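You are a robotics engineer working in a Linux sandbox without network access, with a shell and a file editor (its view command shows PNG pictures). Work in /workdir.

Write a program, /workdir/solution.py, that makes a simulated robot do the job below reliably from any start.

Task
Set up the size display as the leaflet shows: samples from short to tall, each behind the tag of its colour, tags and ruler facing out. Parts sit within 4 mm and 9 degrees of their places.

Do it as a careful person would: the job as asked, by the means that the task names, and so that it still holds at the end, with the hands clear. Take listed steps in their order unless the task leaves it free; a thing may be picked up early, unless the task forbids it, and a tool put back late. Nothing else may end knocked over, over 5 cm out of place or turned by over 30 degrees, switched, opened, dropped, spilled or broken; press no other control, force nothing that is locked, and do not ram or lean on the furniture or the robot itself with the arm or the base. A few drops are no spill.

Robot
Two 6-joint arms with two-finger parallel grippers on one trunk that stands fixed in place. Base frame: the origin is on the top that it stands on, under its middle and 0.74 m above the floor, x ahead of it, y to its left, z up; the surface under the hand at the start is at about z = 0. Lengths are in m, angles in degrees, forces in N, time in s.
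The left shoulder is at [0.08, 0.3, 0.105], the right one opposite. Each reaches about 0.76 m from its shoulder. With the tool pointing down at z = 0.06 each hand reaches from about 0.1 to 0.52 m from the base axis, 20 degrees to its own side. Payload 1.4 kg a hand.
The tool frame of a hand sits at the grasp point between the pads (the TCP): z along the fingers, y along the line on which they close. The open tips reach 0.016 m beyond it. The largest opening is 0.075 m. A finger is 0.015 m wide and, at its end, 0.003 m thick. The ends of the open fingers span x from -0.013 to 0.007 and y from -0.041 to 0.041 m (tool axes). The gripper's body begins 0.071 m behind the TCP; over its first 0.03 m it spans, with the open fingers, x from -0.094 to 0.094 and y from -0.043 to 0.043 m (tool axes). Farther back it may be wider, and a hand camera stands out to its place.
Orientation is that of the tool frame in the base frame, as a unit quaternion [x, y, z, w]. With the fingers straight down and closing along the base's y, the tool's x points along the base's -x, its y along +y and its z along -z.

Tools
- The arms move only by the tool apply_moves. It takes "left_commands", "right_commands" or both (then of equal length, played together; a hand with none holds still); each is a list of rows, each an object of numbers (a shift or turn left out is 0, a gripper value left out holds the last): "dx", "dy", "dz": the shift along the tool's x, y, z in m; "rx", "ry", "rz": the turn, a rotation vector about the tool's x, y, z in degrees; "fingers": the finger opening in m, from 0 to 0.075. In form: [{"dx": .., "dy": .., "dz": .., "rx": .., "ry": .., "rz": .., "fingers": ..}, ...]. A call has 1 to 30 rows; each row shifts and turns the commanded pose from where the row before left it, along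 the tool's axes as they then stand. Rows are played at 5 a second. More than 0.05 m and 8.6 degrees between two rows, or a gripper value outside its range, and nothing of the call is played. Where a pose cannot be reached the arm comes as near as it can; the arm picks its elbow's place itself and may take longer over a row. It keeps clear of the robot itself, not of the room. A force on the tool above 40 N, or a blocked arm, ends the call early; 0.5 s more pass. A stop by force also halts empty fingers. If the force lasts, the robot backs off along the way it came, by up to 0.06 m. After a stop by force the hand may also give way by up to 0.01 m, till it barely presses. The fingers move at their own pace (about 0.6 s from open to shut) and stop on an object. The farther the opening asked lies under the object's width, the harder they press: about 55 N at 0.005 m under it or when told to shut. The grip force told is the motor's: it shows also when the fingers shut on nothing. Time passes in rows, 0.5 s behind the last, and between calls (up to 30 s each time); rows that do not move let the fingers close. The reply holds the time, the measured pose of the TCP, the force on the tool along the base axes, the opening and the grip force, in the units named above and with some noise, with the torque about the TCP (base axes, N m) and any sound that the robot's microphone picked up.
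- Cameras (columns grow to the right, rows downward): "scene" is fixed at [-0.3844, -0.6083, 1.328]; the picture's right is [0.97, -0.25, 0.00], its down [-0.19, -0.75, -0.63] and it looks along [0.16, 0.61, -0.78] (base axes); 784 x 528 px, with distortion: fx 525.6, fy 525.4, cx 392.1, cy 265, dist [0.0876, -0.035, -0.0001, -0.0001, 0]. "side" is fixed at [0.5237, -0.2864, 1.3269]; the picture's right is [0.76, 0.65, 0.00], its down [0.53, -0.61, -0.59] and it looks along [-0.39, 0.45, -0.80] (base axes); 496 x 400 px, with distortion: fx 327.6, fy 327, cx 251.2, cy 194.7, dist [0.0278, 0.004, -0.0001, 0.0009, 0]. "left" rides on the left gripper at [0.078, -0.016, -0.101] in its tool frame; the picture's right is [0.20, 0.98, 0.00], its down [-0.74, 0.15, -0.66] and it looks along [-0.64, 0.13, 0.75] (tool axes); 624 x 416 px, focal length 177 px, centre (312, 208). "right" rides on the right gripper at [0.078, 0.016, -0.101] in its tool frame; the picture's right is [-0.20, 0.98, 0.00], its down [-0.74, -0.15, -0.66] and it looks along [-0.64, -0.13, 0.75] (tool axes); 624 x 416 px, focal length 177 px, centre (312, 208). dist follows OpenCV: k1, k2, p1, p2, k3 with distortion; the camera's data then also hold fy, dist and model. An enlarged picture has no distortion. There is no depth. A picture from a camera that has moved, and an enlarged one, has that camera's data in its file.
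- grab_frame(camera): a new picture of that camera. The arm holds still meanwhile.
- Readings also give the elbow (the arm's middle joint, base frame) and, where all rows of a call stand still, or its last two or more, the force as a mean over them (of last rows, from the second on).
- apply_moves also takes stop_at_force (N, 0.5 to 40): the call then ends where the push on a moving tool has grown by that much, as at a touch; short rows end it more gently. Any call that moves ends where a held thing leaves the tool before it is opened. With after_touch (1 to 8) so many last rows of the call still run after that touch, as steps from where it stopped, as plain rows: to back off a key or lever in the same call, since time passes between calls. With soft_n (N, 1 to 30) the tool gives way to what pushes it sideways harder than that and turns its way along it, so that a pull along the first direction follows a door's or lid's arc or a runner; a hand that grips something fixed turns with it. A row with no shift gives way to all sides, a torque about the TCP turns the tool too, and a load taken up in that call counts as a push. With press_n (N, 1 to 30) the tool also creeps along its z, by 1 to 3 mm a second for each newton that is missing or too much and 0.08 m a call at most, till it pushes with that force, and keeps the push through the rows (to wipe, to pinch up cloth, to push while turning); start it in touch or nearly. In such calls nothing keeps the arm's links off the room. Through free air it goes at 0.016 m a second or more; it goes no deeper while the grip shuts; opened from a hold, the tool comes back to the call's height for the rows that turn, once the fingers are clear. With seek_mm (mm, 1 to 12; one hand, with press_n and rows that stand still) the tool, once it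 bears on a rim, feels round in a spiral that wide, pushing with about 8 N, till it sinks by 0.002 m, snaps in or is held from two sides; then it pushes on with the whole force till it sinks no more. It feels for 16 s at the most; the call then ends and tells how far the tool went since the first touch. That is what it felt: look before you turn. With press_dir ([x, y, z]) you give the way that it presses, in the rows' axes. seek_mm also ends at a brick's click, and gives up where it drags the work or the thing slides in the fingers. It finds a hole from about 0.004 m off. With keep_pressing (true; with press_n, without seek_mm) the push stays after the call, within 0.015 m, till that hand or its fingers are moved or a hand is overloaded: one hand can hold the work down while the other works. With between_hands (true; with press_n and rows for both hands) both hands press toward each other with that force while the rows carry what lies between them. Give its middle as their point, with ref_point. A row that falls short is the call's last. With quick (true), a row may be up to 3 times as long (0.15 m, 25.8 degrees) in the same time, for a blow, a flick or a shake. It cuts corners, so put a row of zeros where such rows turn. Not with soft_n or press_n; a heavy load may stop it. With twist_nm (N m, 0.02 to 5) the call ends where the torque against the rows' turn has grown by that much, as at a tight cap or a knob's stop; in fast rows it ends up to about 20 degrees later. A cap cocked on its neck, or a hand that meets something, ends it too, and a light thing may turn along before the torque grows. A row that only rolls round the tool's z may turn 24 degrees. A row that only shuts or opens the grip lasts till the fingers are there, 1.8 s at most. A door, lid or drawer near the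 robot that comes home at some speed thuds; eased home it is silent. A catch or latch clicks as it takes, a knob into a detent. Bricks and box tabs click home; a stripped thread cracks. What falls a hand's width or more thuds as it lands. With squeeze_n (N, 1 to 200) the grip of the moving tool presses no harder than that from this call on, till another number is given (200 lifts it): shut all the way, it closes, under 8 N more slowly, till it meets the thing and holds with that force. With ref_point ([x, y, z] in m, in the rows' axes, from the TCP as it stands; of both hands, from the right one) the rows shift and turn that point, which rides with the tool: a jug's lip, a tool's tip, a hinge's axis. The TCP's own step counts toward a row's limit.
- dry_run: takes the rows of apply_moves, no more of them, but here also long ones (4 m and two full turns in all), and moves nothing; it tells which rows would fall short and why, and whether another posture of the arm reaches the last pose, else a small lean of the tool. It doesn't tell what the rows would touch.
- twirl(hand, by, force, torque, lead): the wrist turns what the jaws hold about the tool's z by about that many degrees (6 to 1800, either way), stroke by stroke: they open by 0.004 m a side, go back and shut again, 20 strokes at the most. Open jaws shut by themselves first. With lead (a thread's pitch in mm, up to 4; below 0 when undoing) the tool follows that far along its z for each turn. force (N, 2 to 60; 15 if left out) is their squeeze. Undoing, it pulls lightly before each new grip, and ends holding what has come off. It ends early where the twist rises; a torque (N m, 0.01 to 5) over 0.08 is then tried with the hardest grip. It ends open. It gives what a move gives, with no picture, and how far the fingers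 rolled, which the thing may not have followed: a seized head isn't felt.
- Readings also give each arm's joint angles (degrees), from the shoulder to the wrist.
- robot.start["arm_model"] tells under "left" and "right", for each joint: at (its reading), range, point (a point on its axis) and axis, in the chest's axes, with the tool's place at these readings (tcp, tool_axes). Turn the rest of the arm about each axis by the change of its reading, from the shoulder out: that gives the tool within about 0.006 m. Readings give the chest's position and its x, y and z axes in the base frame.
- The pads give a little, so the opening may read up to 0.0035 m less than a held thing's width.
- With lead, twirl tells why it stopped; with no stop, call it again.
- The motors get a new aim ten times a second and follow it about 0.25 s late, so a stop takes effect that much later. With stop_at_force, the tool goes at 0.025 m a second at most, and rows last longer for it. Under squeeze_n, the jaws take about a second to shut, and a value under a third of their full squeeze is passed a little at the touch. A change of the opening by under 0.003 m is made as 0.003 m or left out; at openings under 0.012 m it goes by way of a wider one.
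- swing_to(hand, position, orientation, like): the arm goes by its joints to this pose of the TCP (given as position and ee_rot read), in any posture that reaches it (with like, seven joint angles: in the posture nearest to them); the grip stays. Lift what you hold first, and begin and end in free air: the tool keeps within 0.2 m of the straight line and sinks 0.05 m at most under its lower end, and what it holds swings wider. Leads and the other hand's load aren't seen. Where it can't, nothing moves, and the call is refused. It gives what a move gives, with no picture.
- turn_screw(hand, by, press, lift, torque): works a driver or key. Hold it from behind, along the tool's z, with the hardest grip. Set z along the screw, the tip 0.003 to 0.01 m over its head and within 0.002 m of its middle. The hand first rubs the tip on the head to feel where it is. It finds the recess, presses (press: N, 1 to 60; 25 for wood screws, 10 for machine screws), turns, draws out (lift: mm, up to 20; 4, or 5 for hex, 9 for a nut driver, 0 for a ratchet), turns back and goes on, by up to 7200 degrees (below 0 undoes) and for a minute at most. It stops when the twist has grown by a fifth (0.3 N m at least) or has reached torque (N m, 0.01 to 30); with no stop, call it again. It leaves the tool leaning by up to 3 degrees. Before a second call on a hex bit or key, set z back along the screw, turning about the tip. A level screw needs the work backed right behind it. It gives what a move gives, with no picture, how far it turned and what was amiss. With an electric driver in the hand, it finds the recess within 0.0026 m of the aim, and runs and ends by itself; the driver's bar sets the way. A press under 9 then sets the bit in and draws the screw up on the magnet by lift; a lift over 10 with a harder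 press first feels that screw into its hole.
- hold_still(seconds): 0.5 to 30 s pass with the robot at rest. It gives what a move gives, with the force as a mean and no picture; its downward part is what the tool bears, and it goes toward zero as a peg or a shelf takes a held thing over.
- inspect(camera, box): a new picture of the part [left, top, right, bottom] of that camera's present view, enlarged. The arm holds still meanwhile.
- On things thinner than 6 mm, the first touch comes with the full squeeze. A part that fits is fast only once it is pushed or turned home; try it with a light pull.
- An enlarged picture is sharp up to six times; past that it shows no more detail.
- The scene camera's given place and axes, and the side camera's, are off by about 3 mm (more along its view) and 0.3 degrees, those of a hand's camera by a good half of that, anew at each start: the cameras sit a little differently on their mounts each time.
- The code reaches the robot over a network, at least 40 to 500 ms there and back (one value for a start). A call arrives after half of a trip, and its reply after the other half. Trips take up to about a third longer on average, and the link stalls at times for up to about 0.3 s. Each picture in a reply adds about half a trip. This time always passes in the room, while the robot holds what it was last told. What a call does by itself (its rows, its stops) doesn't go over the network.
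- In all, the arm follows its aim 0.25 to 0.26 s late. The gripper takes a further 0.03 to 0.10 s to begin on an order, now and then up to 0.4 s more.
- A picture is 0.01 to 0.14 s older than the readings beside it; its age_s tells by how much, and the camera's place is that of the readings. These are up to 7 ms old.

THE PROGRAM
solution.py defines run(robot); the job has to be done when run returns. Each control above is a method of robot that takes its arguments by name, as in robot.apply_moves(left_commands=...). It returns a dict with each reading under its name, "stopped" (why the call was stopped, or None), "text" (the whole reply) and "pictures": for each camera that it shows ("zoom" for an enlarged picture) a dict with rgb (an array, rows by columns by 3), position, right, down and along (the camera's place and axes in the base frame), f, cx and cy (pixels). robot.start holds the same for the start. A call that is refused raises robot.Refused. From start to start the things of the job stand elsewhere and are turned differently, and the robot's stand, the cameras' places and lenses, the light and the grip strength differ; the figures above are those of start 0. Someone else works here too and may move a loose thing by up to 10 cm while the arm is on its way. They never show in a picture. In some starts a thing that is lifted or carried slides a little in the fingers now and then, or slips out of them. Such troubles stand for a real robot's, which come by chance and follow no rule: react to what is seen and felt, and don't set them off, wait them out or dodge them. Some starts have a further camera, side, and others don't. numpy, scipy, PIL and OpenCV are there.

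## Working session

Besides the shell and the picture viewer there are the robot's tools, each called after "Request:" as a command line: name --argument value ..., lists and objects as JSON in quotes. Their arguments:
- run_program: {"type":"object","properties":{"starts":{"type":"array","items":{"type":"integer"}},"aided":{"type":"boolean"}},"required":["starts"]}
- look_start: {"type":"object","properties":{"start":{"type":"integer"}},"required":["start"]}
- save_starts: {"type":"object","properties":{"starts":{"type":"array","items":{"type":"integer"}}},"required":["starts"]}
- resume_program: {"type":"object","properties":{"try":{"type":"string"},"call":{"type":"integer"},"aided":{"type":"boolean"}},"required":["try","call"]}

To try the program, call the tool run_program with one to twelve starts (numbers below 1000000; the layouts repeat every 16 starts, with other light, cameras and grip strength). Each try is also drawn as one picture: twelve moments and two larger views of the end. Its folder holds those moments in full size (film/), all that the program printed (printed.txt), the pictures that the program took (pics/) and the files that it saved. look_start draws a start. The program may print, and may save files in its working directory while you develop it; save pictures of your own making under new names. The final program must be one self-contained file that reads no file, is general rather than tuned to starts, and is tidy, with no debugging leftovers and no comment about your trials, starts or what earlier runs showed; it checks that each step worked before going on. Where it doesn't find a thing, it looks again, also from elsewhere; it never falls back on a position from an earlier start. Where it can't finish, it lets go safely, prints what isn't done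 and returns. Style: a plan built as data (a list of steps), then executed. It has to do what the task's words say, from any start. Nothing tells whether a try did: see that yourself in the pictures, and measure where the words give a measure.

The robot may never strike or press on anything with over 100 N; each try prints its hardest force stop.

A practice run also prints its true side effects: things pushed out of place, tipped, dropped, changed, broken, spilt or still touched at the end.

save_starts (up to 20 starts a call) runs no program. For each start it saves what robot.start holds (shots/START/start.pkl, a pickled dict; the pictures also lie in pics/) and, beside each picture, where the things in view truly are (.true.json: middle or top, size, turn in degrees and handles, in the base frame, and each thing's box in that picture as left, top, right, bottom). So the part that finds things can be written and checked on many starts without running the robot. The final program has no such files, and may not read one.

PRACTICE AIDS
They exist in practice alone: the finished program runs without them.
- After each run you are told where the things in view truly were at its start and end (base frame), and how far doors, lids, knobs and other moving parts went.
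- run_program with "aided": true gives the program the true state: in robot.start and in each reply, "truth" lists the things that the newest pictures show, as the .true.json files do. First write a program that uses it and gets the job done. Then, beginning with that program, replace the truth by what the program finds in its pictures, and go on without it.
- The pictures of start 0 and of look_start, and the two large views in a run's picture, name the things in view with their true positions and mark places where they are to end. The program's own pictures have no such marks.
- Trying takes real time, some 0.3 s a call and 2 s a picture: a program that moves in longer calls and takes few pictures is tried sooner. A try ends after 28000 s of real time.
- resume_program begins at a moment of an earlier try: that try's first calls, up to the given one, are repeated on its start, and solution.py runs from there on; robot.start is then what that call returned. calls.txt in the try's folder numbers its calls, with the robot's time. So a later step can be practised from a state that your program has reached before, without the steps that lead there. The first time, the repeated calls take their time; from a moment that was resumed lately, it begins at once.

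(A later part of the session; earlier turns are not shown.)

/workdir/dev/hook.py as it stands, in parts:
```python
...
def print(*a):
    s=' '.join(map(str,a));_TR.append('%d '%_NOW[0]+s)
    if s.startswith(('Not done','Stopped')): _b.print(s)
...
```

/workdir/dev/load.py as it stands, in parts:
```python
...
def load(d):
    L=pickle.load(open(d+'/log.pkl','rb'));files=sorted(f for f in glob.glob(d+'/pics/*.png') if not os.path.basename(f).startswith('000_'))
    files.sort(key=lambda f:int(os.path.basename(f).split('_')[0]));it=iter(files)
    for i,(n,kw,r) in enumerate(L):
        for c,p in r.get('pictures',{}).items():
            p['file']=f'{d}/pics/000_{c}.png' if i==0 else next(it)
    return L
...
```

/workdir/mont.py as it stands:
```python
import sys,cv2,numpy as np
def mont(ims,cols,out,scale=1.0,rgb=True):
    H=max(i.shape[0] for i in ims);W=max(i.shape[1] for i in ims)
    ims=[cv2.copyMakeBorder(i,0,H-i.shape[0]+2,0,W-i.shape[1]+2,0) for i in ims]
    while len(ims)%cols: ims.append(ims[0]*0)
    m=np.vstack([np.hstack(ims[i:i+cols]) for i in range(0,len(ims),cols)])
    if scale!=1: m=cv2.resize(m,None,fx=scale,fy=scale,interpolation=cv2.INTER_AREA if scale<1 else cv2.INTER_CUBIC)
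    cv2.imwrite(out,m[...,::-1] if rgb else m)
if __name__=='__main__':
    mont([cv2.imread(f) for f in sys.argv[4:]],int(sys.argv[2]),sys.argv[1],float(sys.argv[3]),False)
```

```bash
cd /workdir; cat src/70_worker.py src/80_plan.py
```

```text
# ---------------------------------------------------------------- the skills

def around(thing, room):
    """The corners of a box round a thing."""
    return np.vstack([apply(thing.pose, thing.shape.corners) + room * np.array(way) for way in np.vstack([np.eye(3), -np.eye(3)])])


@dataclass
class Load:
    """A part that is in a hand, the seat that it is meant for, and how often it has missed that."""
    part: Thing
    grip: Grip
    seat: Seat
    misses: int = 0


class Worker:
    def __init__(self, robot):
        self.arms = [Arm(robot, hand) for hand in SIDES]
        self.scene, self.load = None, None
        self.arm = self.arms[0]     # the one that is out over the bench

    # Getting about

    def room(self, arm, **limits):
        if self.load and self.load.grip.arm is arm:
            return Room(self.scene, arm, arm.width, apply(inv(self.load.grip.tool), self.load.part.shape.skin), **limits)
        return Room(self.scene, arm, arm.opening, **limits)

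    def park(self, **limits):
        if joint_distance(self.arm.read, self.arm.parked) > 0.02:
            self.room(self.arm, **limits).go(self.arm.parked)

    def use(self, arm):
        if arm is not self.arm:
            self.park()
            self.arm = arm

    def walk_round(self, arm, points, near, far, count, **limits):
        """Stop at several places from which the arm's camera sees these points."""
        self.use(arm)
        room, used = self.room(arm, **limits), []
        with suppress(Failed):
            arm.rise(TRAVEL_GAP - room.gaps(arm.read[None])[0, 0])
        for _ in range(count):
            q = room.vantage(points, near, far, used)
            if q is not None:
                used.append(q)
                with suppress(Failed):
                    room.go(q)
                    yield

    def nearest_arm(self, thing):
        return min(self.arms, key=lambda arm: norm((arm.foot - thing.pose)[:3, 3]))

    # Looking

    def sweep(self, yaws):
        """Views of the whole bench from both hands, high above it."""
        views = []
        for arm in self.arms:
            for way in (1, -1):
                for yaw in yaws[::way]:
                    arm.travel([raised(yaw * arm.side, -15 * way * arm.side, 90 * way * arm.side)])
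                    views += [look(arm), zoom(arm, (0, 0, 312, 208)), zoom(arm, (312, 0, 624, 208))]
            arm.travel([arm.parked])
        return views

    def survey(self):
        """Find the things. Views of the board, from afar and then from ever nearer, tell the arms' errors."""
        for arm in self.arms:
            arm.rise(0.03)
            arm.travel([raised(arm.read[0] / DEG)], fingers=0.012)
        views = self.sweep(range(-80, 101, 30))
        for arm in self.arms:
            arm.gains = whiteness([view.rgb for view in views[::3] if view.arm is arm])
        self.scene = Scene(self.arms, views, find_board(views))
        for margin in (25 * MM, 0.0):
            board, things = self.scene.board, self.scene.others(self.scene.board)
            top = apply(board.pose, [row[0] for row in BOARD.rims[::5]])
            for arm in self.arms:
                views += [look(arm, around(board, 0.02)) for _ in self.walk_round(arm, top, 0.17, 0.3 + 2 * margin, 4, margin=margin)]
                self.park(margin=margin)
            pose = calibrate(views, board.pose, 12 * MM, things=things, roam=True)
            self.scene = Scene(self.arms, views, calibrate(views, pose, 5 * MM, things=things))
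        self.settle_doubts()

    def seek(self, thing, radius, floor=0.0):
        """Look for a thing round the place where it was, from several sides; tells whether it is found."""
        middle = apply(thing.pose, thing.shape.corners.mean(0))
        ring = middle + Rod.spokes(np.arange(8) * np.pi / 4) * (radius + thing.shape.radius)
        arm, views = self.load.grip.arm if self.load else self.nearest_arm(thing), []
        for _ in self.walk_round(arm, np.vstack([middle, (middle + ring) / 2]), 0.16 + radius / 2, 0.27 + radius / 2, 5, floor=floor):
            views.append(look(arm, np.vstack([ring, around(thing, 0.01)])))
            if len(views) >= 3 and self.scene.find_again(thing, views, radius):
                return True
        return False

    def settle_doubts(self):
        """Take a closer look at the glimpses of parts that are still missing."""
        for part in list(self.scene.doubts):
            if self.scene.missing(part.shape):
                self.scene.doubts.remove(part)
                self.seek(part, 0.03)

    def look_again(self, name, shape):
        """Search for a missing part where it was glimpsed, then all over the bench from new places."""
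        self.settle_doubts()
        if self.scene.missing(shape):
            self.park()
            self.scene.find_parts(name, shape, self.sweep(np.arange(-75, 96, 28) + RANDOM.uniform(-5, 5)), rests(shape))
            self.settle_doubts()

    def in_hand(self):
        if not self.load:
            return []
        self.load.part.pose = self.load.grip.arm.tool() @ inv(self.load.grip.tool)
        return [self.load.part]

    def look_round(self):
        """A wide view, in which everything has to be where it was."""
        view = look(self.arm)
        self.scene.watch(view, self.in_hand())
        return view

    def measure(self, thing, view, reach, up, tilt):
        """The pose of a resting thing in a near view. The low things that stand in it help to tell."""
        group = [inner for inner in self.scene.with_contents(thing) if inner is thing or inner.shape.height < 0.05]
        spread = sliding(thing.pose, reach, 6 * DEG if thing.shape.turns or lying(thing.pose) else 1e-4, up, tilt)
        others, is_part = self.scene.others(*group) + self.in_hand(), bool(thing.shape.holds)
        lenient = thing.shape not in TAGS.values()      # by its edges alone, an empty slot would pass for a tag
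        fits = [fit(Group(group), [view], thing.pose @ shift(x), spread, others, reach, lenient=lenient)
                for x in ((0,) if is_part else (0, -6 * MM, 6 * MM))]
        seen = best_of(fits, 1.05)
        print("   see", thing.name, round(seen.support, 2), seen.count, untwist(inv(thing.pose) @ seen.pose) / U, [f is seen for f in fits].index(True))  # dbg
        if seen.count < 0.5 * seen.sought or (is_part and seen.count < 12):
            raise Lost(thing)
        return seen.pose if seen.count >= 12 else thing.pose

    def relocate(self, thing, view, reach=10 * MM):
        """Correct the pose of a resting thing and its contents; gives how far it was off."""
        before = thing.pose
        self.scene.move(thing, self.measure(thing, view, reach, 1.3 * MM if thing.shape.holds else 3 * MM, 0.4 * DEG))
        return norm((thing.pose - before)[:3, 3])

    def measure_grip(self, view):
        """Correct how the part sits in the hand: it may have slid or swung between the pads."""
        part, grip = self.load.part, self.load.grip
        if not grip.is_shut_on_part():
            raise Failed(f"the {part.name} slipped out of the fingers")
        held, fits = inv(grip.tool), []
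        for swung, slid in itertools.product((0, -12, 12, -26, 26), (0, -7)):
            start, doubt = PAD @ turn(Y, swung * DEG) @ inv(PAD) @ held @ shift(z=slid * MM), 2 if fits else 1
            spread = spread_in(start, [2 * MM * doubt, 1 * MM, 2 * MM * doubt, 0.6 * DEG, 1.5 * DEG * doubt ** 2, 0.8 * DEG])
            fits.append(fit(part.shape, [view], view.tool @ start, spread, self.scene.things, 6 * MM * doubt, lenient=True))
            if fits[0].support > 0.85:
                break
        seen = best_of(fits, 1.6)
        print("   held", round(seen.support, 2), seen.count, untwist(inv(view.tool) @ seen.pose @ inv(held)) / U, [f is seen for f in fits].index(True), round(fits[0].support, 2))  # dbg
        if seen.support > 0.4 and seen.count >= 12:
            grip.tool = inv(seen.pose) @ view.tool

    def sight(self, seat):
        """Measure the seat's holder and the part in the hand in one picture."""
        place = Thing("seat", PLINTH, seat.pose)
        view = look(self.arm, np.vstack([around(self.in_hand()[0], 0.008), around(place, 0.04)]))
        self.measure_grip(view)
        self.relocate(seat.holder, view, 5 * MM)

    # Taking and placing

    def take(self, part, grip, seat):
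        arm, opening = grip.arm, grip.width + SPARE
        holder = self.scene.holder_of(part)
        self.use(arm)
        if arm.opening > opening:
            arm.set_fingers(opening)
        for _ in range(3):
            tool = part.pose @ grip.tool
            way = way_out(self.scene, arm, part, part.pose, tool, grip.width)[1]
            if way is None:
                raise Failed(f"there is no room to take the {part.name}")
            self.room(arm).go(arm.solve(shift(*way) @ tool))
            if arm.opening < opening:
                arm.set_fingers(opening)
            view = self.look_round()
            if holder and part.shape.turns == 1:
                off = self.relocate(holder, view)
                with suppress(Lost):
                    self.relocate(holder, look(arm, around(part, 0.05)), 4 * MM)
            else:
                off = self.relocate(part, look(arm, around(part, 0.025)))
            if off < 7 * MM:
                break
        tool, depth = part.pose @ grip.tool, self.scene.depth_of(part)
        try:
            arm.glide(shift(*way * 0.75) @ tool)
            arm.glide(shift(*way * 0.08) @ tool)
            arm.home_in(tool, PAD[:3, 3], 1.5 * MM)
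            print("   land", untwist(inv(tool) @ arm.tool()) / U)  # dbg
            arm.set_fingers(0)
            print("   width", arm.width / MM, grip.width / MM)  # dbg
            if not grip.is_shut_on_part():
                raise Lost(part)
        except Failed:
            arm.set_fingers(opening)
            arm.glide(shift(*way) @ tool)
            raise
        grip.tool = grip.tool @ twist(untwist(inv(tool) @ arm.tool()) * [1, 0, 1, 0, 1, 0])     # the pads square up the rest
        self.scene.things.remove(part)
        self.load = Load(part, grip, seat)
        arm.rise(depth + HOVER)
        self.measure_grip(look(arm, around(self.in_hand()[0], 0.012)))

    def insert(self):
        """Dip the part's toe into the seat, draw it to the wall, stand the part up there and press it home. Gives its pose."""
        part, grip, arm = self.load.part, self.load.grip, self.arm
        for margin in (0, -2.5 * MM):
            cost, entry = choose_entry(self.scene, part, grip, self.load.seat, variants(part.shape), margin)
            if np.isfinite(cost):
                break
        else:
            raise Failed(f"there is no room to set the {part.name} in")
        seat = entry.seat
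        print("  entry", round(cost, 2), entry.toe / MM, entry.slant / DEG, "in tool", unit(entry.inset) @ grip.tool[:3, :3])  # dbg
        for _ in range(3):
            self.room(arm).go(arm.solve(entry.pose(HOVER) @ grip.tool))
            if self.relocate(seat.holder, self.look_round(), 12 * MM) < 8 * MM:
                break
        self.sight(seat)
        arm.glide(entry.pose(5 * MM) @ grip.tool)
        self.sight(seat)
        toe = apply(inv(grip.tool), entry.toe)
        wall = apply(entry.pose(0, 0), entry.toe)
        toward = -seat.pose[:3, :3] @ entry.inset / INSET
        across = seat.pose[:3, Y] if part.shape.turns == 1 else unit(toward)

        def off():
            return apply(arm.tool(), toe) - wall

        def dbg(tag):  # dbg
            print("    ", tag, off() @ seat.pose[:3, :3] / MM, untwist(inv(seat.pose) @ arm.tool() @ inv(grip.tool))[3:] / DEG, (arm.aim - arm.read) / DEG)  # dbg

        def dip(aside):
            over = shift(*aside * across) @ entry.pose(1.5 * MM) @ grip.tool
            if aside:
                arm.glide(shift(z=1.5 * MM) @ over)
            arm.home_in(over, toe, 0.7 * MM)
            dbg("over")  # dbg
            for _ in range(2):
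                arm.nudge(toe, -UP * (off()[Z] + INSET + 0.5 * MM))
                dbg("dip ")  # dbg
                if off()[Z] < -2.5 * MM or abs(off() @ across - aside) > 2 * MM and part.shape.turns == 1:
                    break
            return off()[Z] < -2.5 * MM

        if not any(dip(aside * MM) for aside in (0, 1.2, -1.2)):
            raise Failed(f"the {part.name} missed its seat")
        arm.nudge(toe, (1 - off() @ toward / (toward @ toward * MM)) * MM * toward - UP * np.clip(off()[Z] + INSET, 0, 0.5 * MM))
        dbg("wall")  # dbg
        for _ in range(2):
            arm.sway(toe, 0.2 * across, 0.9 * toward)
            dbg("push")  # dbg
            if off() @ unit(toward) > -2 * MM:
                break
        home = seat.pose @ grip.tool
        arm.glide(shift(z=max(seat.depth + off()[Z] - 3 * MM, 0)) @ home, 0.015, toe, 1.1 * toward - 2 * UP)
        dbg("up  ")  # dbg
        arm.glide(home, 0.015, toe, -4 * UP)
        dbg("home")  # dbg
        if off()[Z] + seat.depth > 3.5 * MM or norm(off()[:2]) > 9 * MM:
            raise Failed(f"the {part.name} did not go in")
        return seat.pose

    def set_down(self):
        """Stand the part on the bare bench. Gives its pose."""
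        part, grip, seat, arm = self.load.part, self.load.grip, self.load.seat, self.arm
        costs = station_costs(self.scene, arm, part, seat.pose, 0.0, grip.tool[None], np.array([grip.width]))[0]
        if np.isinf(costs.min()):
            raise Failed(f"there is no room to set the {part.name} down")
        pose = seat.pose @ variants(part.shape)[costs.argmin()]
        self.room(arm).go(arm.solve(shift(z=HOVER) @ pose @ grip.tool))
        self.measure_grip(look(arm, around(self.in_hand()[0], 0.012)))
        arm.glide(pose @ grip.tool, 0.015, inv(grip.tool)[:3, 3], -3 * UP)
        return standing(*self.in_hand()[0].pose[:2, 3], heading(pose))

    def place(self):
        """Bring the part to its seat, let go of it and look how it stands."""
        part, grip, seat, arm = self.load.part, self.load.grip, self.load.seat, self.arm
        part.pose = self.insert() if seat.depth else self.set_down()
        arm.play([arm.read, arm.read])
        arm.set_fingers(grip.width + SPARE)
        self.load = None
        tool = arm.tool(arm.read)
        way = way_out(self.scene, arm, part, part.pose, shift(z=2 * MM) @ tool, grip.width)[1]
        self.scene.things.append(part)
        arm.glide(shift(*UP * 0.03 if way is None else way) @ tool, 0.05)
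        if seat.depth:
            self.confirm(part, seat)
        else:
            self.relocate(part, look(arm, around(part, 0.04)))

    def confirm(self, part, seat):
        """Look whether a part is in its seat: from where the hand is, then from other sides."""
        pose, points = None, apply(part.pose, part.shape.skin[part.shape.skin[:, Z] > seat.depth])
        for _ in itertools.chain([None], self.walk_round(self.arm, points, 0.15, 0.25, 3)):
            view = look(self.arm, around(part, 0.04))
            with suppress(Lost):
                self.relocate(seat.holder, view, 6 * MM)
                pose = self.measure(part, view, 4 * MM, 3 * MM, 3 * DEG)
                if seat.has(Thing(part.name, part.shape, pose)):
                    return
        if pose is None:
            raise Lost(part)
        part.pose = pose

    # Deciding

    def stops_for(self, part, seats=()):
        """Where a part can wait while the hand takes a new grip: on the bench or, if it is thin, in a slot."""
        if part.shape.turns != 1:
            return self.scene.open_spots()
        seats = [*seats] + [Seat(rack, local, RACK.height - local[Z, 3]) for rack in self.scene.like(RACK)
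                            for local in (RACK_SEATS[:1] if part.shape is RULER else RACK_SEATS[1:])]
        return [Seat(stop.holder, stop.local @ turn(Z, yaw), stop.depth) for stop in seats for yaw in (0, np.pi)
                if all(norm((stop.pose - thing.pose)[:3, 3]) > 0.01 for thing in self.scene.others(part, stop.holder))]

    def choose(self, parts, seat):
        """Which of these parts to take, the grip, and where to take it: to the seat or to a stop on the way."""
        parts = [part for part in parts if norm((part.pose - seat.pose)[:3, 3]) < 0.025] or parts
        starts = [(part, (part.pose, self.scene.depth_of(part))) for part in parts]
        moves = [(grip.cost, part, grip, seat) for part, start in starts if (grip := choose_grip(self.scene, part, start, seat))]
        for part, start in () if moves else starts:
            for stop in self.stops_for(part, [seat]):
                if (second := choose_grip(self.scene, part, (stop.pose, stop.depth), seat)) and (
                        first := choose_grip(self.scene, part, start, stop)):
                    moves.append((first.cost + second.cost, part, first, stop))
        return min(moves, key=lambda move: move[0])[1:] if moves else None

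    def recover(self, trouble):
        """Get clear after something went wrong, and find what is lost."""
        print("  TROUBLE", trouble)  # dbg
        lost = trouble.thing if isinstance(trouble, Lost) else None
        with suppress(Failed):
            if self.load and not self.load.grip.is_shut_on_part():
                lost, self.load = self.in_hand()[0], None
                lost.pose = standing(*lost.pose[:2, 3])
            if self.load:
                self.load.misses += 1
                rim = self.load.seat.pose[Z, 3] + self.load.seat.depth
                self.arm.rise(rim + HOVER - self.in_hand()[0].pose[Z, 3])
            if lost:
                top = max(thing.pose[Z, 3] + thing.shape.height for thing in self.scene.with_contents(lost))
                if not self.seek(lost, 0.13, min(top, 0.1)) and lost.shape.holds:
                    self.scene.things = self.scene.others(lost)

    def put_aside(self):
        """Put whatever is in the hand down where it can wait."""
        for stop in self.stops_for(self.load.part) + self.scene.open_spots() if self.load else ():
            try:
                if self.load:
                    self.load.seat = stop
                    self.place()
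            except Failed as trouble:
                self.recover(trouble)

    def set_up(self, name, shape, seat, is_placed):
        """Get a part of this shape into the seat, in several attempts if need be."""
        trouble, searched = "it does not stay in its place", False
        for _ in range(10):
            try:
                if self.load and self.load.misses >= 3:
                    self.put_aside()
                if not self.load:
                    if any(seat.has(part) for part in self.scene.like(shape)):
                        return
                    parts = [part for part in self.scene.like(shape) if not is_placed(part)]
                    if not parts and not searched:
                        searched = True
                        self.look_again(name, shape)
                        continue
                    if not (move := self.choose(parts, seat)):
                        trouble = "it is out of reach" if parts else "it was not found"
                        break
                    print("  take", move[0].name, move[0].pose[:3, 3] / MM, move[1].arm.hand, round(move[1].cost, 2), round(lean(move[1].tool @ TOOL_DOWN) / DEG), round(move[1].width / MM), move[2] is seat)  # dbg
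                    self.take(*move)
                self.place()
            except Failed as failure:
                trouble = str(failure)
                self.recover(failure)
        self.put_aside()
        raise Failed(trouble)

    def review(self):
        """Look at the whole display from several sides, and find whatever has left its place."""
        board = self.scene.board
        for _ in self.walk_round(self.nearest_arm(board), around(board, 0.0)[:8], 0.22, 0.34, 3, margin=10 * MM):
            try:
                self.look_round()
            except Lost as trouble:
                self.recover(trouble)
# ---------------------------------------------------------------- the plan

@dataclass(eq=False)
class Step:
    """A part, and its place on the board: x and y, and the heights of the seat's floor and rim (mm)."""
    stage: int              # the number of its picture on the leaflet
    what: str
    shape: Shape
    x: float
    y: float
    floor: float
    rim: float
    after: "Step" = None    # the step that makes its seat

    def seat(self, board):
        return Seat(board, shift(self.x * MM, self.y * MM, self.floor * MM), (self.rim - self.floor) * MM)

    def is_done(self, scene):
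        return bool(scene) and any(self.seat(scene.board).has(part) for part in scene.like(self.shape))


PLAN = [Step(2, f"plinth {k + 1}", PLINTH, x, 20, 20, 28) for k, x in enumerate(PLACES)]
PLAN += [Step(3, name, shape, plinth.x, 20, 30, 48, plinth) for (name, shape), plinth in zip(SAMPLES.items(), PLAN)]
PLAN += [Step(4, "ruler", RULER, RULER_PLACE, 20, 8, 28)]
PLAN += [Step(5, f"{name}'s tag", shape, x, -40, 16, 28) for (name, shape), x in zip(TAGS.items(), PLACES)]


def carry_out(worker, troubles):
    """Do the steps that are not done, stage by stage; one that fails gets a second turn at the end of its stage."""
    scene = worker.scene

    def is_placed(part):
        return any(step.shape is part.shape and step.seat(scene.board).has(part) for step in PLAN)

    for _, stage in itertools.groupby(PLAN, lambda step: step.stage):
        for step in list(stage) * 2:
            if step.after and not step.after.is_done(scene):
                troubles[step] = f"{step.after.what} is not in place"
            elif not step.is_done(scene) and not worker.load:
                print("STEP", step.what)  # dbg
                try:
                    worker.set_up(step.what, step.shape, step.seat(scene.board), is_placed)
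                except Failed as failure:
                    troubles[step] = failure


def run(robot):
    worker, troubles = Worker(robot), {}
    try:
        worker.survey()
        carry_out(worker, troubles)
        print("STEP review")  # dbg
        worker.review()
        carry_out(worker, troubles)
        worker.park()
    except Failed as failure:
        print(f"Stopped, as {failure}.")
    for step in PLAN:
        if not step.is_done(worker.scene):
            print(f"Not done: {step.what}, as {troubles.get(step, 'the work did not get that far')}.")
```

```bash
cd /workdir; cat build.py dev/hook.py dev/ed.py dev/load.py; ls runs | tail -30; ls runs/$(ls runs | tail -1)
```

```text
#!/usr/bin/env python3
"""build.py [dev-file ...]: lib.py = src/*; solution.py = src/* (+ dev files appended)"""
import glob,sys
src='\n\n'.join(open(f).read() for f in sorted(glob.glob('/workdir/src/*.py')))
open('/workdir/lib.py','w').write(src)
open('/workdir/solution.py','w').write(src+''.join('\n\n'+open(f).read() for f in sys.argv[1:]))
print(src.count('\n'),'lines')
import pickle as _pickle, traceback as _tb, builtins as _b, sys as _sys
_TR=[];_NOW=[0]
def print(*a):
    s=' '.join(map(str,a));_TR.append('%d '%_NOW[0]+s)
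    if s.startswith(('Not done','Stopped')): _b.print(s)
class _Logger:
    def __init__(s, robot):
        s.r, s.start, s.Refused, s.log = robot, robot.start, robot.Refused, []
        s.keep('start', {}, robot.start)
    def keep(s, name, kw, reply):
        r = {k: v for k, v in reply.items() if k != 'text' or name in ('dry_run',) or kw.get('press_n') or reply.get('stopped')}
        r['pictures'] = {c: {k: v for k, v in p.items() if k != 'rgb'} for c, p in reply.get('pictures', {}).items()}
        s.log.append((name, kw, r));_NOW[0]=len(s.log)-1
    def __getattr__(s, name):
        def call(**kw):
            try: reply = getattr(s.r, name)(**kw)
            except s.Refused as e:
                s.log.append((name, kw, dict(refused=str(e)))); raise
            s.keep(name, kw, reply); return reply
        return call
_fit=fit;NOTES=[];_FITS=[]
def _nm(shape): return ([k for k,s in ALLSHAPES.items() if s is shape]+[None])[0]
def fit(shape,views,pose,spread,things=(),reach=.008,slack=0.0,lenient=False):
    f=_fit(shape,views,pose,spread,things,reach,slack,lenient)
    who=_sys._getframe(1).f_code.co_name
    if len(views)==1 and who not in('calibrate','settle','<genexpr>','find_board'):
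        v=views[0];nm=[(_nm(m.shape),m.pose) for m in shape.members] if isinstance(shape,Group) else _nm(shape)
        if nm: _FITS.append(dict(call=_NOW[0],who=who,shape=nm,start=pose,pose=f.pose,spread=spread,reach=reach,lenient=lenient,support=f.support,count=f.count,hand=v.arm.hand,q=v.q,pull=v.pull,width=v.width,error=v.arm.error.copy(),gains=v.arm.gains,
            things=[(_nm(t.shape),t.pose) for t in things if _nm(t.shape)]))
    return f
ALLSHAPES=dict(board=BOARD,rack=RACK,tray=TRAY,leaflet=LEAFLET,plinth=PLINTH,ruler=RULER,**SAMPLES,**{k+' tag':s for k,s in TAGS.items()})
_run = run
def run(robot):
    np.set_printoptions(precision=1,suppress=True,linewidth=170)
    L = _Logger(robot)
    try: _run(L)
    except Exception: print(_tb.format_exc()[-1500:]);_b.print(_tb.format_exc()[-200:])
    finally:
        _pickle.dump(L.log, open('log.pkl', 'wb')); _pickle.dump(NOTES, open('notes.pkl', 'wb')); _pickle.dump(_FITS, open('fits.pkl', 'wb')); open('trace.txt','w').write('\n'.join(_TR)+'\n')
        _b.print('troubles',sum('TROUBLE' in t for t in _TR))
import copy as _copy
_recover=Worker.recover;_choose=Worker.choose
def _snap(w,tag):
    S=w.scene;ld=w.load
    NOTES.append(dict(call=_NOW[0],tag=tag,things=[(_nm(t.shape),t.pose.copy(),t.berth) for t in S.things],taken=np.packbits(S.taken),arm=w.arm.hand,
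        arms=[dict(error=a.error,read=a.read,aim=a.aim,width=a.width,opening=a.opening,barred=list(a.barred),gains=a.gains) for a in w.arms],
        load=ld and (_nm(ld.part.shape),ld.grip.tool.copy(),ld.grip.width,_nm(ld.seat.holder.shape),ld.seat.local,ld.seat.depth)))
def _rec(w,t): _snap(w,str(t));return _recover(w,t)
def _cho(w,*a):
    m=_choose(w,*a)
    if m is None or not NOTES: _snap(w,'choose')
    return m
Worker.recover=_rec;Worker.choose=_cho
def sub(f,a,b):
    f='/workdir/'+f;s=open(f).read();assert s.count(a)==1,(f,s.count(a),a);open(f,'w').write(s.replace(a,b))
def between(f,a,b,new):
    f='/workdir/'+f;s=open(f).read();assert s.count(a)==1,(f,s.count(a),a);i=s.index(a);j=s.index(b,i+1) if b else len(s);open(f,'w').write(s[:i]+new+s[j:])
HEAD,GEO,ARM,SHP,VIS,SEA,CAL,SCN,PLN,WRK,RUN=['src/'+n+'.py' for n in '00_head 10_geometry 20_arm 30_shapes 40_vision 45_search 50_calibration 55_scene 60_planner 70_worker 80_plan'.split()]
import sys,glob,pickle,os; sys.path.insert(0,'/workdir')
from lib import *
from mont import mont
np.set_printoptions(precision=3,suppress=True,linewidth=170)
def load(d):
    L=pickle.load(open(d+'/log.pkl','rb'));files=sorted(f for f in glob.glob(d+'/pics/*.png') if not os.path.basename(f).startswith('000_'))
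    files.sort(key=lambda f:int(os.path.basename(f).split('_')[0]));it=iter(files)
    for i,(n,kw,r) in enumerate(L):
        for c,p in r.get('pictures',{}).items():
            p['file']=f'{d}/pics/000_{c}.png' if i==0 else next(it)
    return L
def rgb(p): return cv2.imread(p['file'])[...,::-1].copy()
def sdir(n): return glob.glob(f'/workdir/runs/01[01]_start{32+n}')[0]
def truth_of(L):
    out=[]
    for n,kw,r in L:
        for t in r.get('truth',[]) or []:
            if not any(o['name']==t['name'] and norm(np.subtract(o['centre'],t['centre']))<.01 for o in out): out.append(t)
    return out
def views_of(d):
    L=load(d)
    class R: start=L[0][2]
    arms={h:Arm(R,h) for h in SIDES};V=[];cmd={h:links(a.read)[-1] for h,a in arms.items()}
    for n,kw,r in L[1:]:
        if n=='apply_moves':
            for h,a in arms.items():
                for row in kw.get(h+'_commands',[]): cmd[h]=cmd[h]@rowT(row)
                a.note(r);a.aim=joints_for(cmd[h])
        elif n in('grab_frame','inspect'):
            p=list(r['pictures'].values())[0];v=View(arms[kw['camera']],dict(p,rgb=rgb(p)));v.file=p['file'];V.append(v)
    for a in arms.values():
        W=[v.rgb for v in V if v.arm is a and v.f<200]
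        if W: a.gains=whiteness(W)
    return arms,V,truth_of(L)
def draw(v,things,im=None,k=1):
    im=cv2.resize(v.rgb,None,fx=k,fy=k,interpolation=cv2.INTER_CUBIC) if im is None else im
    for t in things:
        P=apply(t.pose,t.shape.edges(apply(inv(t.pose),v.camera[:3,3]))[0]);h=v.hidden(P,[o for o in things if o is not t])
        for p,hh in zip(v.project(P),h):
            if v.inside(p): cv2.circle(im,tuple(((p*k-.5)*16).astype(int)),12,(255,0,255) if not hh else (0,200,255),-1,cv2.LINE_AA,4)
    return im
ORDER=['pill capsule','monocular','penlight','key light','match case']
def scene(n):
    arms,V,T=views_of(sdir(n));E,B=pickle.load(open(f'/workdir/tmp/cal{n}.pkl','rb'))
    for h,a in arms.items(): a.error=E[h]
    for v in V: v.locate()
    tb=[t for t in T if t['name']=='display board'][0];G=B@inv(standing(*tb['centre'][:2],tb['yaw']*DEG))
    P=lambda t:G@standing(*t['centre'][:2],t['yaw']*DEG,t['foot_top_z'][0])
    th=[Thing('board',BOARD,B)];ru=[t for t in T if t['name']=='short ruler'][0];th.append(Thing('ruler',RULER,P(ru)))
    tags=sorted([t for t in T if t['name']=='size tag'],key=lambda t:-t['centre'][1])
    R=P(tags[0]);R=R@shift(.135-norm(np.subtract(tags[0]['centre'],ru['centre'])[:2]),0,-.012)
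    for k,x in zip(ORDER,PLACES): th.append(Thing(k+' tag',TAGS[k],R@shift(x*MM,0,.012)))
    th.append(Thing('rack',RACK,R))
    for t in T:
        if t['name']=='plinth': th.append(Thing('plinth',PLINTH,P(t)))
        if t['name'] in SAMPLES: th.append(Thing(t['name'],SAMPLES[t['name']],P(t)))
    return arms,V,th
def crop(v,shape,pose,things=(),size=240,slack=3):
    eye=v.camera[:3,3];P=apply(pose,shape.edges(apply(inv(pose),eye))[0]);uv=v.project(P);keep=v.inside(uv,4);keep[keep]=~v.hidden(P[keep],things)
    off,_=v.find_edges(shape,pose,slack,things);c=v.project(apply(pose,shape.corners));c=c[v.inside(c,-100)] if v.inside(c,-100).any() else c
    m=(c.max(0)+c.min(0))/2;k=size/(np.ptp(c,axis=0).max()*1.25+12);A=np.array([[k,0,size/2-k*(m[0]-.5)-.5],[0,k,size/2-k*(m[1]-.5)-.5]])
    im=cv2.warpAffine(v.rgb,A,(size,size),flags=cv2.INTER_CUBIC);im=(255*(im/255)**.7).astype(np.uint8)
    for p,o in zip(uv[keep],off): cv2.circle(im,tuple((((p-m)*k+size/2-.5)*16).astype(int)),18,(255,0,0) if np.isnan(o) else (0,255,0) if abs(o)<1.3 else (255,255,0),-1,cv2.LINE_AA,4)
    return im
def fake_scene(n):
    arms,V,th=scene(n);S=Scene.__new__(Scene);S.arms=list(arms.values());S.board=th[0];S.things=list(th)
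    S.things+=[Thing('leaflet',LEAFLET,p,8*MM) for p in pickle.load(open(f'/workdir/tmp/leaf{n}.pkl','rb'))]
    pen=[t for t in th if t.name=='penlight'][0]
    W=[v for v in V if v.f<200]
    tray=settle(TRAY,V,best_oblong(votes(V,GRID+UP*.02,BROWN)*(norm(GRID-pen.pose[:3,3])<.16)*(th[[t.name for t in th].index('rack')].distance(GRID)>.005),TRAY),S.things,yaw=2*DEG);S.things.append(Thing('tray',TRAY,tray.pose))
    S.wide=W;S.map_clutter();return S,V
def moves(d,h='left'):
    L=load(d)
    class R: start=L[0][2]
    a=Arm(R,h);cmd=links(a.read)[-1];out=[]
    for i,(nm,kw,r) in enumerate(L):
        if nm=='apply_moves' and h+'_commands' in kw and 'refused' not in r:
            A=[joints_for(cmd)]
            for row in kw[h+'_commands']: cmd=cmd@rowT(row);A.append(joints_for(cmd))
            q0=a.read;a.note(r);out.append(dict(i=i,aims=np.array(A),q0=q0,q=a.read,kw=kw,r=r))
            if r['stopped'] or any('out of reach' in k for k in r): cmd=links(a.read)[-1]
    return out
ALLSHAPES=dict(board=BOARD,rack=RACK,tray=TRAY,leaflet=LEAFLET,plinth=PLINTH,ruler=RULER,**SAMPLES,**{k+' tag':s for k,s in TAGS.items()})
def fits(d):
    L=load(d);F=pickle.load(open(d+'/fits.pkl','rb'))
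    class R: start=L[0][2]
    for f in F:
        def mk(f=f):
            a=Arm(R,f['hand']);a.error=f['error'];a.gains=f['gains'];a.read=f['q'];a.aim=f['q']+f['pull'];a.width=f['width']
            k=f['call']
            while not L[k][2].get('pictures'): k-=1
            p=list(L[k][2]['pictures'].values())[0];return View(a,dict(p,rgb=rgb(p))),(ALLSHAPES[f['shape']] if isinstance(f['shape'],str) else Group([Thing(n,ALLSHAPES[n],P) for n,P in f['shape']])),[Thing(n,ALLSHAPES[n],P) for n,P in f['things']]
        f['make']=mk
    return F
def show_fit(f,pose=None,k=1):
    v,shape,things=f['make']();pose=f['pose'] if pose is None else pose;eye=v.camera[:3,3];P=apply(pose,shape.edges(apply(inv(pose),eye))[0]);uv=v.project(P);keep=v.inside(uv,4);keep[keep]=~v.hidden(P[keep],things)
    off,_=v.find_edges(shape,pose,4,things,f.get("lenient",False));im=(255*(cv2.resize(v.rgb,None,fx=k,fy=k)/255)**.7).astype(np.uint8)
    for p,o in zip(uv[keep],off): cv2.circle(im,tuple(((p*k-.5)*16).astype(int)),28,(255,0,0) if np.isnan(o) else (0,255,0) if abs(o)<1.3 else (255,255,0),-1,cv2.LINE_AA,4)
    cv2.putText(im,'%d %s %.2f %d'%(f['call'],f['shape'] if isinstance(f['shape'],str) else f['shape'][0][0],f['support'],f['count']),(5,20),0,.7,(255,0,255),2);return im
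def rowT(row): return twist([round(row.get(k,0),n)*u for k,u,n in zip(("dx","dy","dz","rx","ry","rz"),(1,1,1,DEG,DEG,DEG),(4,4,4,2,2,2))])
def notes(d): return pickle.load(open(d+'/notes.pkl','rb'))
def worker_of(d,note,L=None):
    L=L or load(d)
    class R: start=L[0][2]
    w=Worker(R)
    for a,s in zip(w.arms,note['arms']): a.__dict__.update(_c.deepcopy(s));a.command=links(a.aim)[-1]
    S=Scene.__new__(Scene);S.arms=w.arms;S.things=[Thing(n,ALLSHAPES[n],P.copy(),b) for n,P,b in note['things']];S.board=S.things[0];S.doubts=[]
    sh=GRID[::2,::2].shape[:2]+(50,);S.taken=np.unpackbits(note['taken'])[:np.prod(sh)].reshape(sh)>0;S.keep_clutter(True)
    w.scene=S;w.arm=w.arms[note['arm']=='right']
    if note['load']:
        n,tool,width,h,local,depth=note['load'];w.load=Load(Thing(n,ALLSHAPES[n]),Grip(w.arm,tool,width),Seat(S.like(ALLSHAPES[h])[0] if h else BENCH,local,depth));w.in_hand()
    return w
import copy as _c
016_start1
017_start64
017_start65
017_start70
017_start73
018_start82
018_start83
018_start85
018_start86
018_start88
018_start91
019_start104
019_start98
020_start100
020_start102
020_start103
020_start106
020_start107
020_start108
020_start99
021_start99
022_start99
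023_start112
023_start113
023_start115
023_start117
023_start119
023_start121
023_start122
024_start112
calls.txt
film
film.png
pics
printed.txt
solution.py
```

```bash
cd /workdir; cat dev/t_115.py dev/sf.py dev/tb.py dev/mk_held.py dev/t_held2.py; ls dev
```

```text
from load import *
d='/workdir/runs/023_start115';N=notes(d);w=worker_of(d,N[8]);S=w.scene
part=S.like(TAGS['pill capsule'])[0];step=[s for s in PLAN if s.shape is part.shape][0];seat=step.seat(S.board);arm=w.arms[0]
print(part.pose[:3,3],S.depth_of(part),[ (t.name,(t.pose[:3,3]/MM).round()) for t in S.things])
tools,widths,awk=grips_of(part.shape)
first=station_costs(S,arm,part,part.pose,S.depth_of(part),tools,widths);last=station_costs(S,arm,part,seat.pose,seat.depth,tools,widths)
for k,T in enumerate(tools):
    q=arm.solve(part.pose@T);g=Room(S,arm,widths[k]+SPARE,ignore=[part]);
    if np.isfinite(q).all(): G=g.gaps(q[None])[0];nm=(['floor','clutter','body']+[t.name for t in g.things])[G.argmin()];print(k,widths[k],(T[:3,2]).round(2),first[k].round(1),last[k].round(1),nm,(G.min()/MM).round(1),(q/DEG).round())
from load import *
# sf.py run call[:index] ... : overlays of single-view fits
F=fits('/workdir/runs/'+sys.argv[1]);T=[]
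for a in sys.argv[2:]:
    c,_,k=a.partition(':');f=[f for f in F if f['call']==int(c)][int(k or 0)];T.append(show_fit(f))
while len(T)%2: T.append(T[0]*0)
cv2.imwrite('/workdir/tmp/a.png',np.vstack([np.hstack(T[i:i+2]) for i in range(0,len(T),2)])[...,::-1])
import sys,re
# tb.py run... : troubles per step
for d in sys.argv[1:]:
    out=[];step=''
    for l in open('/workdir/runs/%s/trace.txt'%d):
        if 'STEP' in l: step=l.split('STEP')[1].strip();new=True
        elif 'TROUBLE' in l:
            t=l.split('TROUBLE')[1].strip().replace('the ','').replace(' is not where it was',' LOST')
            if out and out[-1][1]==t and not new: out[-1][2]+=1
            else: out.append([('['+step+'] ' if new else '')+l.split()[0],t,1])
            new=False
    print(d,'; '.join('%s %s%s'%(a,t,' x%d'%n if n>1 else '') for a,t,n in out)[:1100])
from load import *
out=[]
for d in sorted(glob.glob('/workdir/runs/023_*')):
    if not os.path.exists(d+'/fits.pkl'): continue
    L=load(d);F=fits(d);calls=sorted({f['call'] for f in F});prev=None
    for i in calls:
        fs=[f for f in F if f['call']==i];hf=[f for f in fs if f['who']=='measure_grip'];bf=[f for f in fs if not isinstance(f['shape'],str) and f['shape'][0][0]=='board']
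        if hf and not bf: prev=hf[0];continue
        if not(hf and bf): continue
        h=hf[0];b=max(bf,key=lambda f:f['count']*f['support']**2);name=h['shape'];k=i
        while not L[k][2].get('truth'): k-=1
        T=L[k][2]['truth'];B=[t for t in T if t['name']=='display board']
        if not B: continue
        B=standing(*B[0]['centre'][:2],B[0]['yaw']*DEG);v,sh,th=h['make']();est=apply(inv(b['pose'])@h['pose'],[0,0,sh.height/2])
        c=[(apply(inv(B),t['centre']),t) for t in T if t['name']==('size tag' if 'tag' in name else 'short ruler' if name=='ruler' else name)]
        c=[x for x in c if norm(x[0]-est)<.03 and x[0][2]>sh.height/2+.028]
        if not c or b['support']<.7: continue
        c=min(c,key=lambda x:norm(x[0]-est))
        planned=None
        if prev is not None and prev['shape']==name: pv=prev['make']()[0];planned=inv(pv.tool)@prev['start']
        out.append(dict(run=d[-8:].strip('_'),call=i,name=name,hand=h['hand'],q=h['q'],pull=h['pull'],width=h['width'],error=h['error'],gains=h['gains'],pic=dict(rgb=v.rgb,f=v.f,cx=v.centre[0],cy=v.centre[1]),
            things=h['things'],start=h['start'],planned=planned,true=apply(b['pose'],c[0]),tilt=c[1].get('tilt',0),board=b['pose']))
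pickle.dump(out,open('/workdir/tmp/held2.pkl','wb'));print(len(out))
from t_heldb import *
class W(Worker):
    def __init__(s): pass
import lib;lib.print=lambda *a:None
def est(e,held,n=3):
    v,sh,th=mk(e);w=W();w.arm=v.arm
    class S: things=th
    w.scene=S;g=Grip(v.arm,inv(held),v.arm.width+.001);w.load=Load(Thing(e['name'],sh),g,None)
    try:
        for _ in range(n): w.measure_grip(v)
    except Failed: return None
    return apply(inv(g.tool),[0,0,sh.height/2])-apply(inv(v.tool),e['true']),inv(g.tool)
if __name__=='__main__':
  G=collections.defaultdict(list);rng=np.random.default_rng(0);names=SAMPLES if len(sys.argv)<3 else sys.argv[2:]
  for e in D[::int(sys.argv[1])]:
    if not any(n==e['name'] or n=='tag' and 'tag' in e['name'] for n in names) or e['planned'] is None: continue
    v,sh,th=mk(e);mid=[0,0,sh.height/2]
    T=e['planned'].copy();T[:3,3]+=apply(inv(v.tool),e['true'])-apply(T,mid)
    out=[]
    for start in (e['planned'],T@shift(z=5*MM),PAD@turn(Y,rng.choice([-12,12])*DEG)@inv(PAD)@T):
        r=est(e,start);out.append(r[0]/MM if r else np.full(3,np.nan))
    G['tag' if 'tag' in e['name'] else e['name']].append(np.array(out))
    if not np.abs(out).max()<3: print(e['run'],e['call'],e['name'],np.round(out,1).tolist())
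  for k,g in G.items():
    g=np.array(g);print(k,len(g),*['| %s %s'%(np.nanmean(g[:,i],0).round(1),np.nanstd(g[:,i],0).round(1)) for i in range(3)])
dry.py
dry2.py
ed.py
exp1.py
exp2.py
exp3.py
exp4.py
hook.py
load.py
mk_held.py
mon.sh
selfcol.py
sf.py
sf2.py
survey.py
t_115.py
t_88.py
t_88b.py
t_all.py
t_b.py
t_cal.py
t_cb.py
t_cb2.py
t_cb3.py
t_cb4.py
t_ch.py
t_col.py
t_conf.py
t_dim.py
t_dim2.py
t_dist.py
t_fake.py
t_g.py
t_held.py
t_held2.py
t_heldb.py
t_heldb2.py
t_heldv.py
t_hi.py
t_hi2.py
t_home.py
t_img.py
t_inh.py
t_k.py
t_lag.py
t_lead.py
t_lead2.py
t_lead3.py
t_leaf.py
t_leaf2.py
t_moved.py
t_ms.py
t_ms2.py
t_ms3.py
t_one.py
t_ortho.py
t_own.py
t_own2.py
t_pick.py
t_pill.py
t_plan.py
t_print.py
t_prof.py
t_rack.py
t_rack2.py
t_re.py
t_scene.py
t_see.py
t_short.py
t_slip.py
t_still.py
t_stop.py
t_thin.py
t_tr.py
t_tv.py
t_van.py
t_watch.py
t_why.py
t_why2.py
t_why3.py
t_why4.py
t_wig.py
tb.py
tr.py
```

```bash
cd /workdir/dev; export OMP_NUM_THREADS=1; cat > t_drops.py <<'E'
import glob,pickle,os
for d in sorted(glob.glob('/workdir/runs/0[12]*')):
    if not os.path.exists(d+'/log.pkl') or not os.path.exists(d+'/trace.txt'): continue
    L=pickle.load(open(d+'/log.pkl','rb'));T=open(d+'/trace.txt').read().split('\n')
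    takes=[(int(l.split()[0]),l.split('take')[1].split('[')[0].strip()) for l in T if '  take ' in l and l.split()[0].isdigit()]
    ev=[]
    for i,(n,kw,r) in enumerate(L):
        if r.get('stopped') and 'left the tool' in str(r['stopped'])+r.get('text',''):
            t=[x for x in takes if x[0]<=i]
            h='left' if 'left_commands' in kw else 'right'
            ev.append((i,len(t),t[-1][1] if t else None,str(r['stopped'])[:30],len(kw.get(h+'_commands',[])),round(r[h+'_position'][2],3),round(r['clock'])))
    print(d[-14:],len(L),len(takes),ev,[l[:50] for l in T if 'slipped' in l])
E
python3 t_drops.py
```

```text
ns/015_start49 332 0 [] []
ns/015_start57 329 0 [] []
ns/015_start61 155 0 [] []
ns/015_start62 381 0 [] []
uns/016_start0 163 0 [] []
uns/016_start1 163 0 [] []
ns/017_start64 787 16 [] []
ns/017_start65 619 12 [] []
ns/017_start70 179 0 [] []
ns/017_start73 753 16 [] []
ns/018_start82 676 15 [] []
ns/018_start83 464 72 [] []
ns/018_start85 689 16 [] []
ns/018_start86 656 20 [] []
ns/018_start88 678 17 [] []
ns/018_start91 926 16 [] []
s/019_start104 1701 20 [] []
ns/019_start98 941 17 [] []
s/020_start100 829 16 [] []
s/020_start102 895 16 [] []
s/020_start103 462 6 [] []
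s/020_start106 525 8 [] []
s/020_start107 397 4 [] []
s/020_start108 357 3 [] []
ns/020_start99 1539 25 [] []
s/023_start112 1088 18 [(298, 1, 'plinth', 'stopped in row 12 (left hand):', 30, 0.066, 544)] []
s/023_start113 1036 16 [] []
s/023_start115 1277 16 [(340, 3, 'plinth', 'stopped in row 18 (left hand):', 20, 0.077, 660)] []
s/023_start117 1157 18 [(761, 11, 'penlight', 'stopped in row 9 (right hand):', 28, 0.179, 1210)] []
s/023_start119 966 19 [] []
s/023_start121 889 15 [] []
s/023_start122 894 17 [] []
```

```bash
cd /workdir/dev; export OMP_NUM_THREADS=1; cat > t_drops2.py <<'E'
import glob,pickle,os
for d in sorted(glob.glob('/workdir/runs/0[12]*')):
    if not os.path.exists(d+'/log.pkl') or not os.path.exists(d+'/trace.txt'): continue
    L=pickle.load(open(d+'/log.pkl','rb'))
    ev=[(i,str(r['stopped'])[:110]) for i,(n,kw,r) in enumerate(L) if r.get('stopped')]
    g=[r.get(h+'_grasp_force') for n,kw,r in L for h in ('left',) if r.get(h+'_grasp_force',0)>5 and 0.02<r[h+'_width']<0.04]
    import numpy as np
    print(d[-14:],ev[:3],np.median(g) if g else None)
E
python3 t_drops2.py; grep -h -i "side eff\|dropped\|pushed" -r /workdir/runs/02*/printed.txt | head
```

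```text
ns/015_start49 [(331, 'stopped in row 2 (left hand): it sank and bears again, or is held from two sides; the commanded pose is now th')] 21.6
ns/015_start57 [] 25.7
ns/015_start61 [] None
ns/015_start62 [(380, 'stopped in row 2 (left hand): it sank and bears again, or is held from two sides; the commanded pose is now th')] 20.9
uns/016_start0 [] None
uns/016_start1 [] None
ns/017_start64 [] 26.8
ns/017_start65 [] 26.7
ns/017_start70 [] None
ns/017_start73 [] 26.4
ns/018_start82 [] 56.0
ns/018_start83 [] None
ns/018_start85 [] 57.9
ns/018_start86 [] 56.9
ns/018_start88 [] 54.0
ns/018_start91 [] 51.0
s/019_start104 [] 54.0
ns/019_start98 [] 55.9
s/020_start100 [] 50.0
s/020_start102 [] 56.9
s/020_start103 [] 57.9
s/020_start106 [] 59.9
s/020_start107 [] 51.1
s/020_start108 [] 58.0
ns/020_start99 [] 59.0
s/023_start112 [(298, 'stopped in row 12 (left hand): the held thing left the tool; the commanded pose is now the measured one')] 55.0
s/023_start113 [] 54.9
s/023_start115 [(340, 'stopped in row 18 (left hand): the held thing left the tool; the commanded pose is now the measured one')] 58.9
s/023_start117 [(761, 'stopped in row 9 (right hand): the held thing left the tool; the commanded pose is now the measured one')] 57.9
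s/023_start119 [] 57.9
s/023_start121 [] 53.0
s/023_start122 [] 60.0
```

```bash
cd /workdir/dev; export OMP_NUM_THREADS=1; python3 tb.py 017_start64 017_start65 017_start73 018_start82 018_start85 018_start86 018_start88 018_start91 019_start98 019_start104 020_start100 020_start102 020_start99 023_start112 023_start113 023_start115 023_start117 023_start119 023_start121 023_start122; cat t_slip.py
```

```text
017_start64 [plinth 2] 237 plinth LOST x2; [penlight] 545 penlight LOST; [ruler] 581 ruler did not go in x2; 621 ruler LOST; [key light's tag] 663 key light's tag did not go in x7
017_start65 [penlight] 489 penlight did not go in x3; 548 penlight LOST; 586 penlight did not go in; 601 penlight missed its seat
017_start73 [pill capsule] 388 pill capsule LOST; [match case] 427 display board LOST; [penlight] 588 penlight LOST; [ruler] 625 ruler did not go in x4; 721 ruler missed its seat x2
018_start82 [plinth 5] 332 it was not found x7; [penlight] 474 penlight LOST; 485 it was not found x6
018_start85 [ruler] 503 ruler did not go in
018_start86 [plinth 5] 292 plinth missed its seat x2; 310 no room to set plinth in x5; [pill capsule] 381 pill capsule missed its seat; [match case] 428 match case missed its seat; [penlight] 514 penlight LOST; 528 it was not found x6; [ruler] 532 tag rack LOST x7; [pill capsule's tag] 645 no room to set pill capsule's tag in x7
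018_start88 [plinth 2] 169 plinth LOST; 204 plinth did not go in; [plinth 5] 274 it is out of reach x7; [penlight] 425 penlight LOST; 437 it was not found x6; [ruler] 510 display board LOST; [monocular's tag] 628 no room to set monocular's tag in x7
018_start91 [plinth 3] 248 plinth missed its seat; [pill capsule] 391 pill capsule missed its seat x5; 476 pill capsule did not go in; 498 pill capsule LOST; [match case] 542 match case missed its seat; [monocular] 587 monocular missed its seat x2; [pill capsule's tag] 747 pill capsule's tag missed its seat; [match case's tag] 796 match case's tag missed its seat x2; [monocular's tag] 854 monocular's tag missed its seat x2
019_start98 [plinth 3] 340 plinth did not go in; [ruler] 654 tag rack LOST; [monocular's tag] 858 monocular's tag missed its seat
019_start104 [plinth 5] 350 left arm has no way past robot's body x3; [match case] 466 left hand did not get to its place; [ruler] 576 ruler LOST; [pill capsule's tag] 1233 left hand did not get to its place; 1254 pill capsule's tag did not go in
020_start100 [plinth 2] 304 plinth did not go in
020_start102 [pill capsule] 444 left arm cannot reach; 465 pill capsule did not go in; 497 pill capsule LOST
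020_start99 [plinth 1] 237 plinth LOST; [plinth 5] 430 left hand did not get to its place; [key light] 482 left hand did not get to its place x2; [pill capsule] 577 left hand did not get to its place x2; [match case] 652 left hand did not get to its place x10; [monocular] 938 left hand did not get to its place x10; [penlight] 1207 left hand did not get to its place x10; [match case] 1454 left hand did not get to its place x4
023_start112 [plinth 1] 298 left arm stopped short (stopped in row 12 (left hand): held thing left tool; commanded pose is now measured one); [ruler] 726 ruler did not go in x3; [penlight's tag] 1011 penlight's tag did not go in x2
023_start113 [key light's tag] 757 key light's tag did not go in; [pill capsule's tag] 803 display board LOST x2; [monocular's tag] 943 monocular's tag did not go in
023_start115 [plinth 3] 340 left arm stopped short (stopped in row 18 (left hand): held thing left tool; commanded pose is now measured one); 402 left hand did not get to its place x3
023_start117 [penlight] 672 penlight did not go in; 709 penlight missed its seat; 730 penlight did not go in; 732 there is no room to set penlight down x3; 761 right arm stopped short (stopped in row 9 (right hand): held thing left tool; commanded pose is now measured one); 833 penlight did not go in; [ruler] 899 ruler did not go in; [penlight's tag] 1109 penlight's tag did not go in
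023_start119 [match case's tag] 680 tag rack LOST x2
023_start121 [plinth 2] 259 plinth LOST
023_start122 [plinth 1] 230 plinth LOST; [key light's tag] 700 key light's tag did not go in
from load import *
for d,c in zip(sys.argv[1::2],map(int,sys.argv[2::2])):
    L=pickle.load(open(f'/workdir/runs/{d}/log.pkl','rb'));print(d)
    for i in range(c-9,c+2):
        n,kw,r=L[i];h='right' if 'right_commands' in kw or kw.get('hand')=='right' else 'left'
        if n in('apply_moves','swing_to'): print(' ',i,n,len(kw.get(h+'_commands',[])),r.get('clock'),r.get(h+'_position'),r.get(h+'_width'),r.get(h+'_grasp_force'),r.get(h+'_ft_force'),[ (k,v) for k,v in r.items() if 'sound' in k or 'hear' in k],(r.get('stopped') or '')[:40])
```

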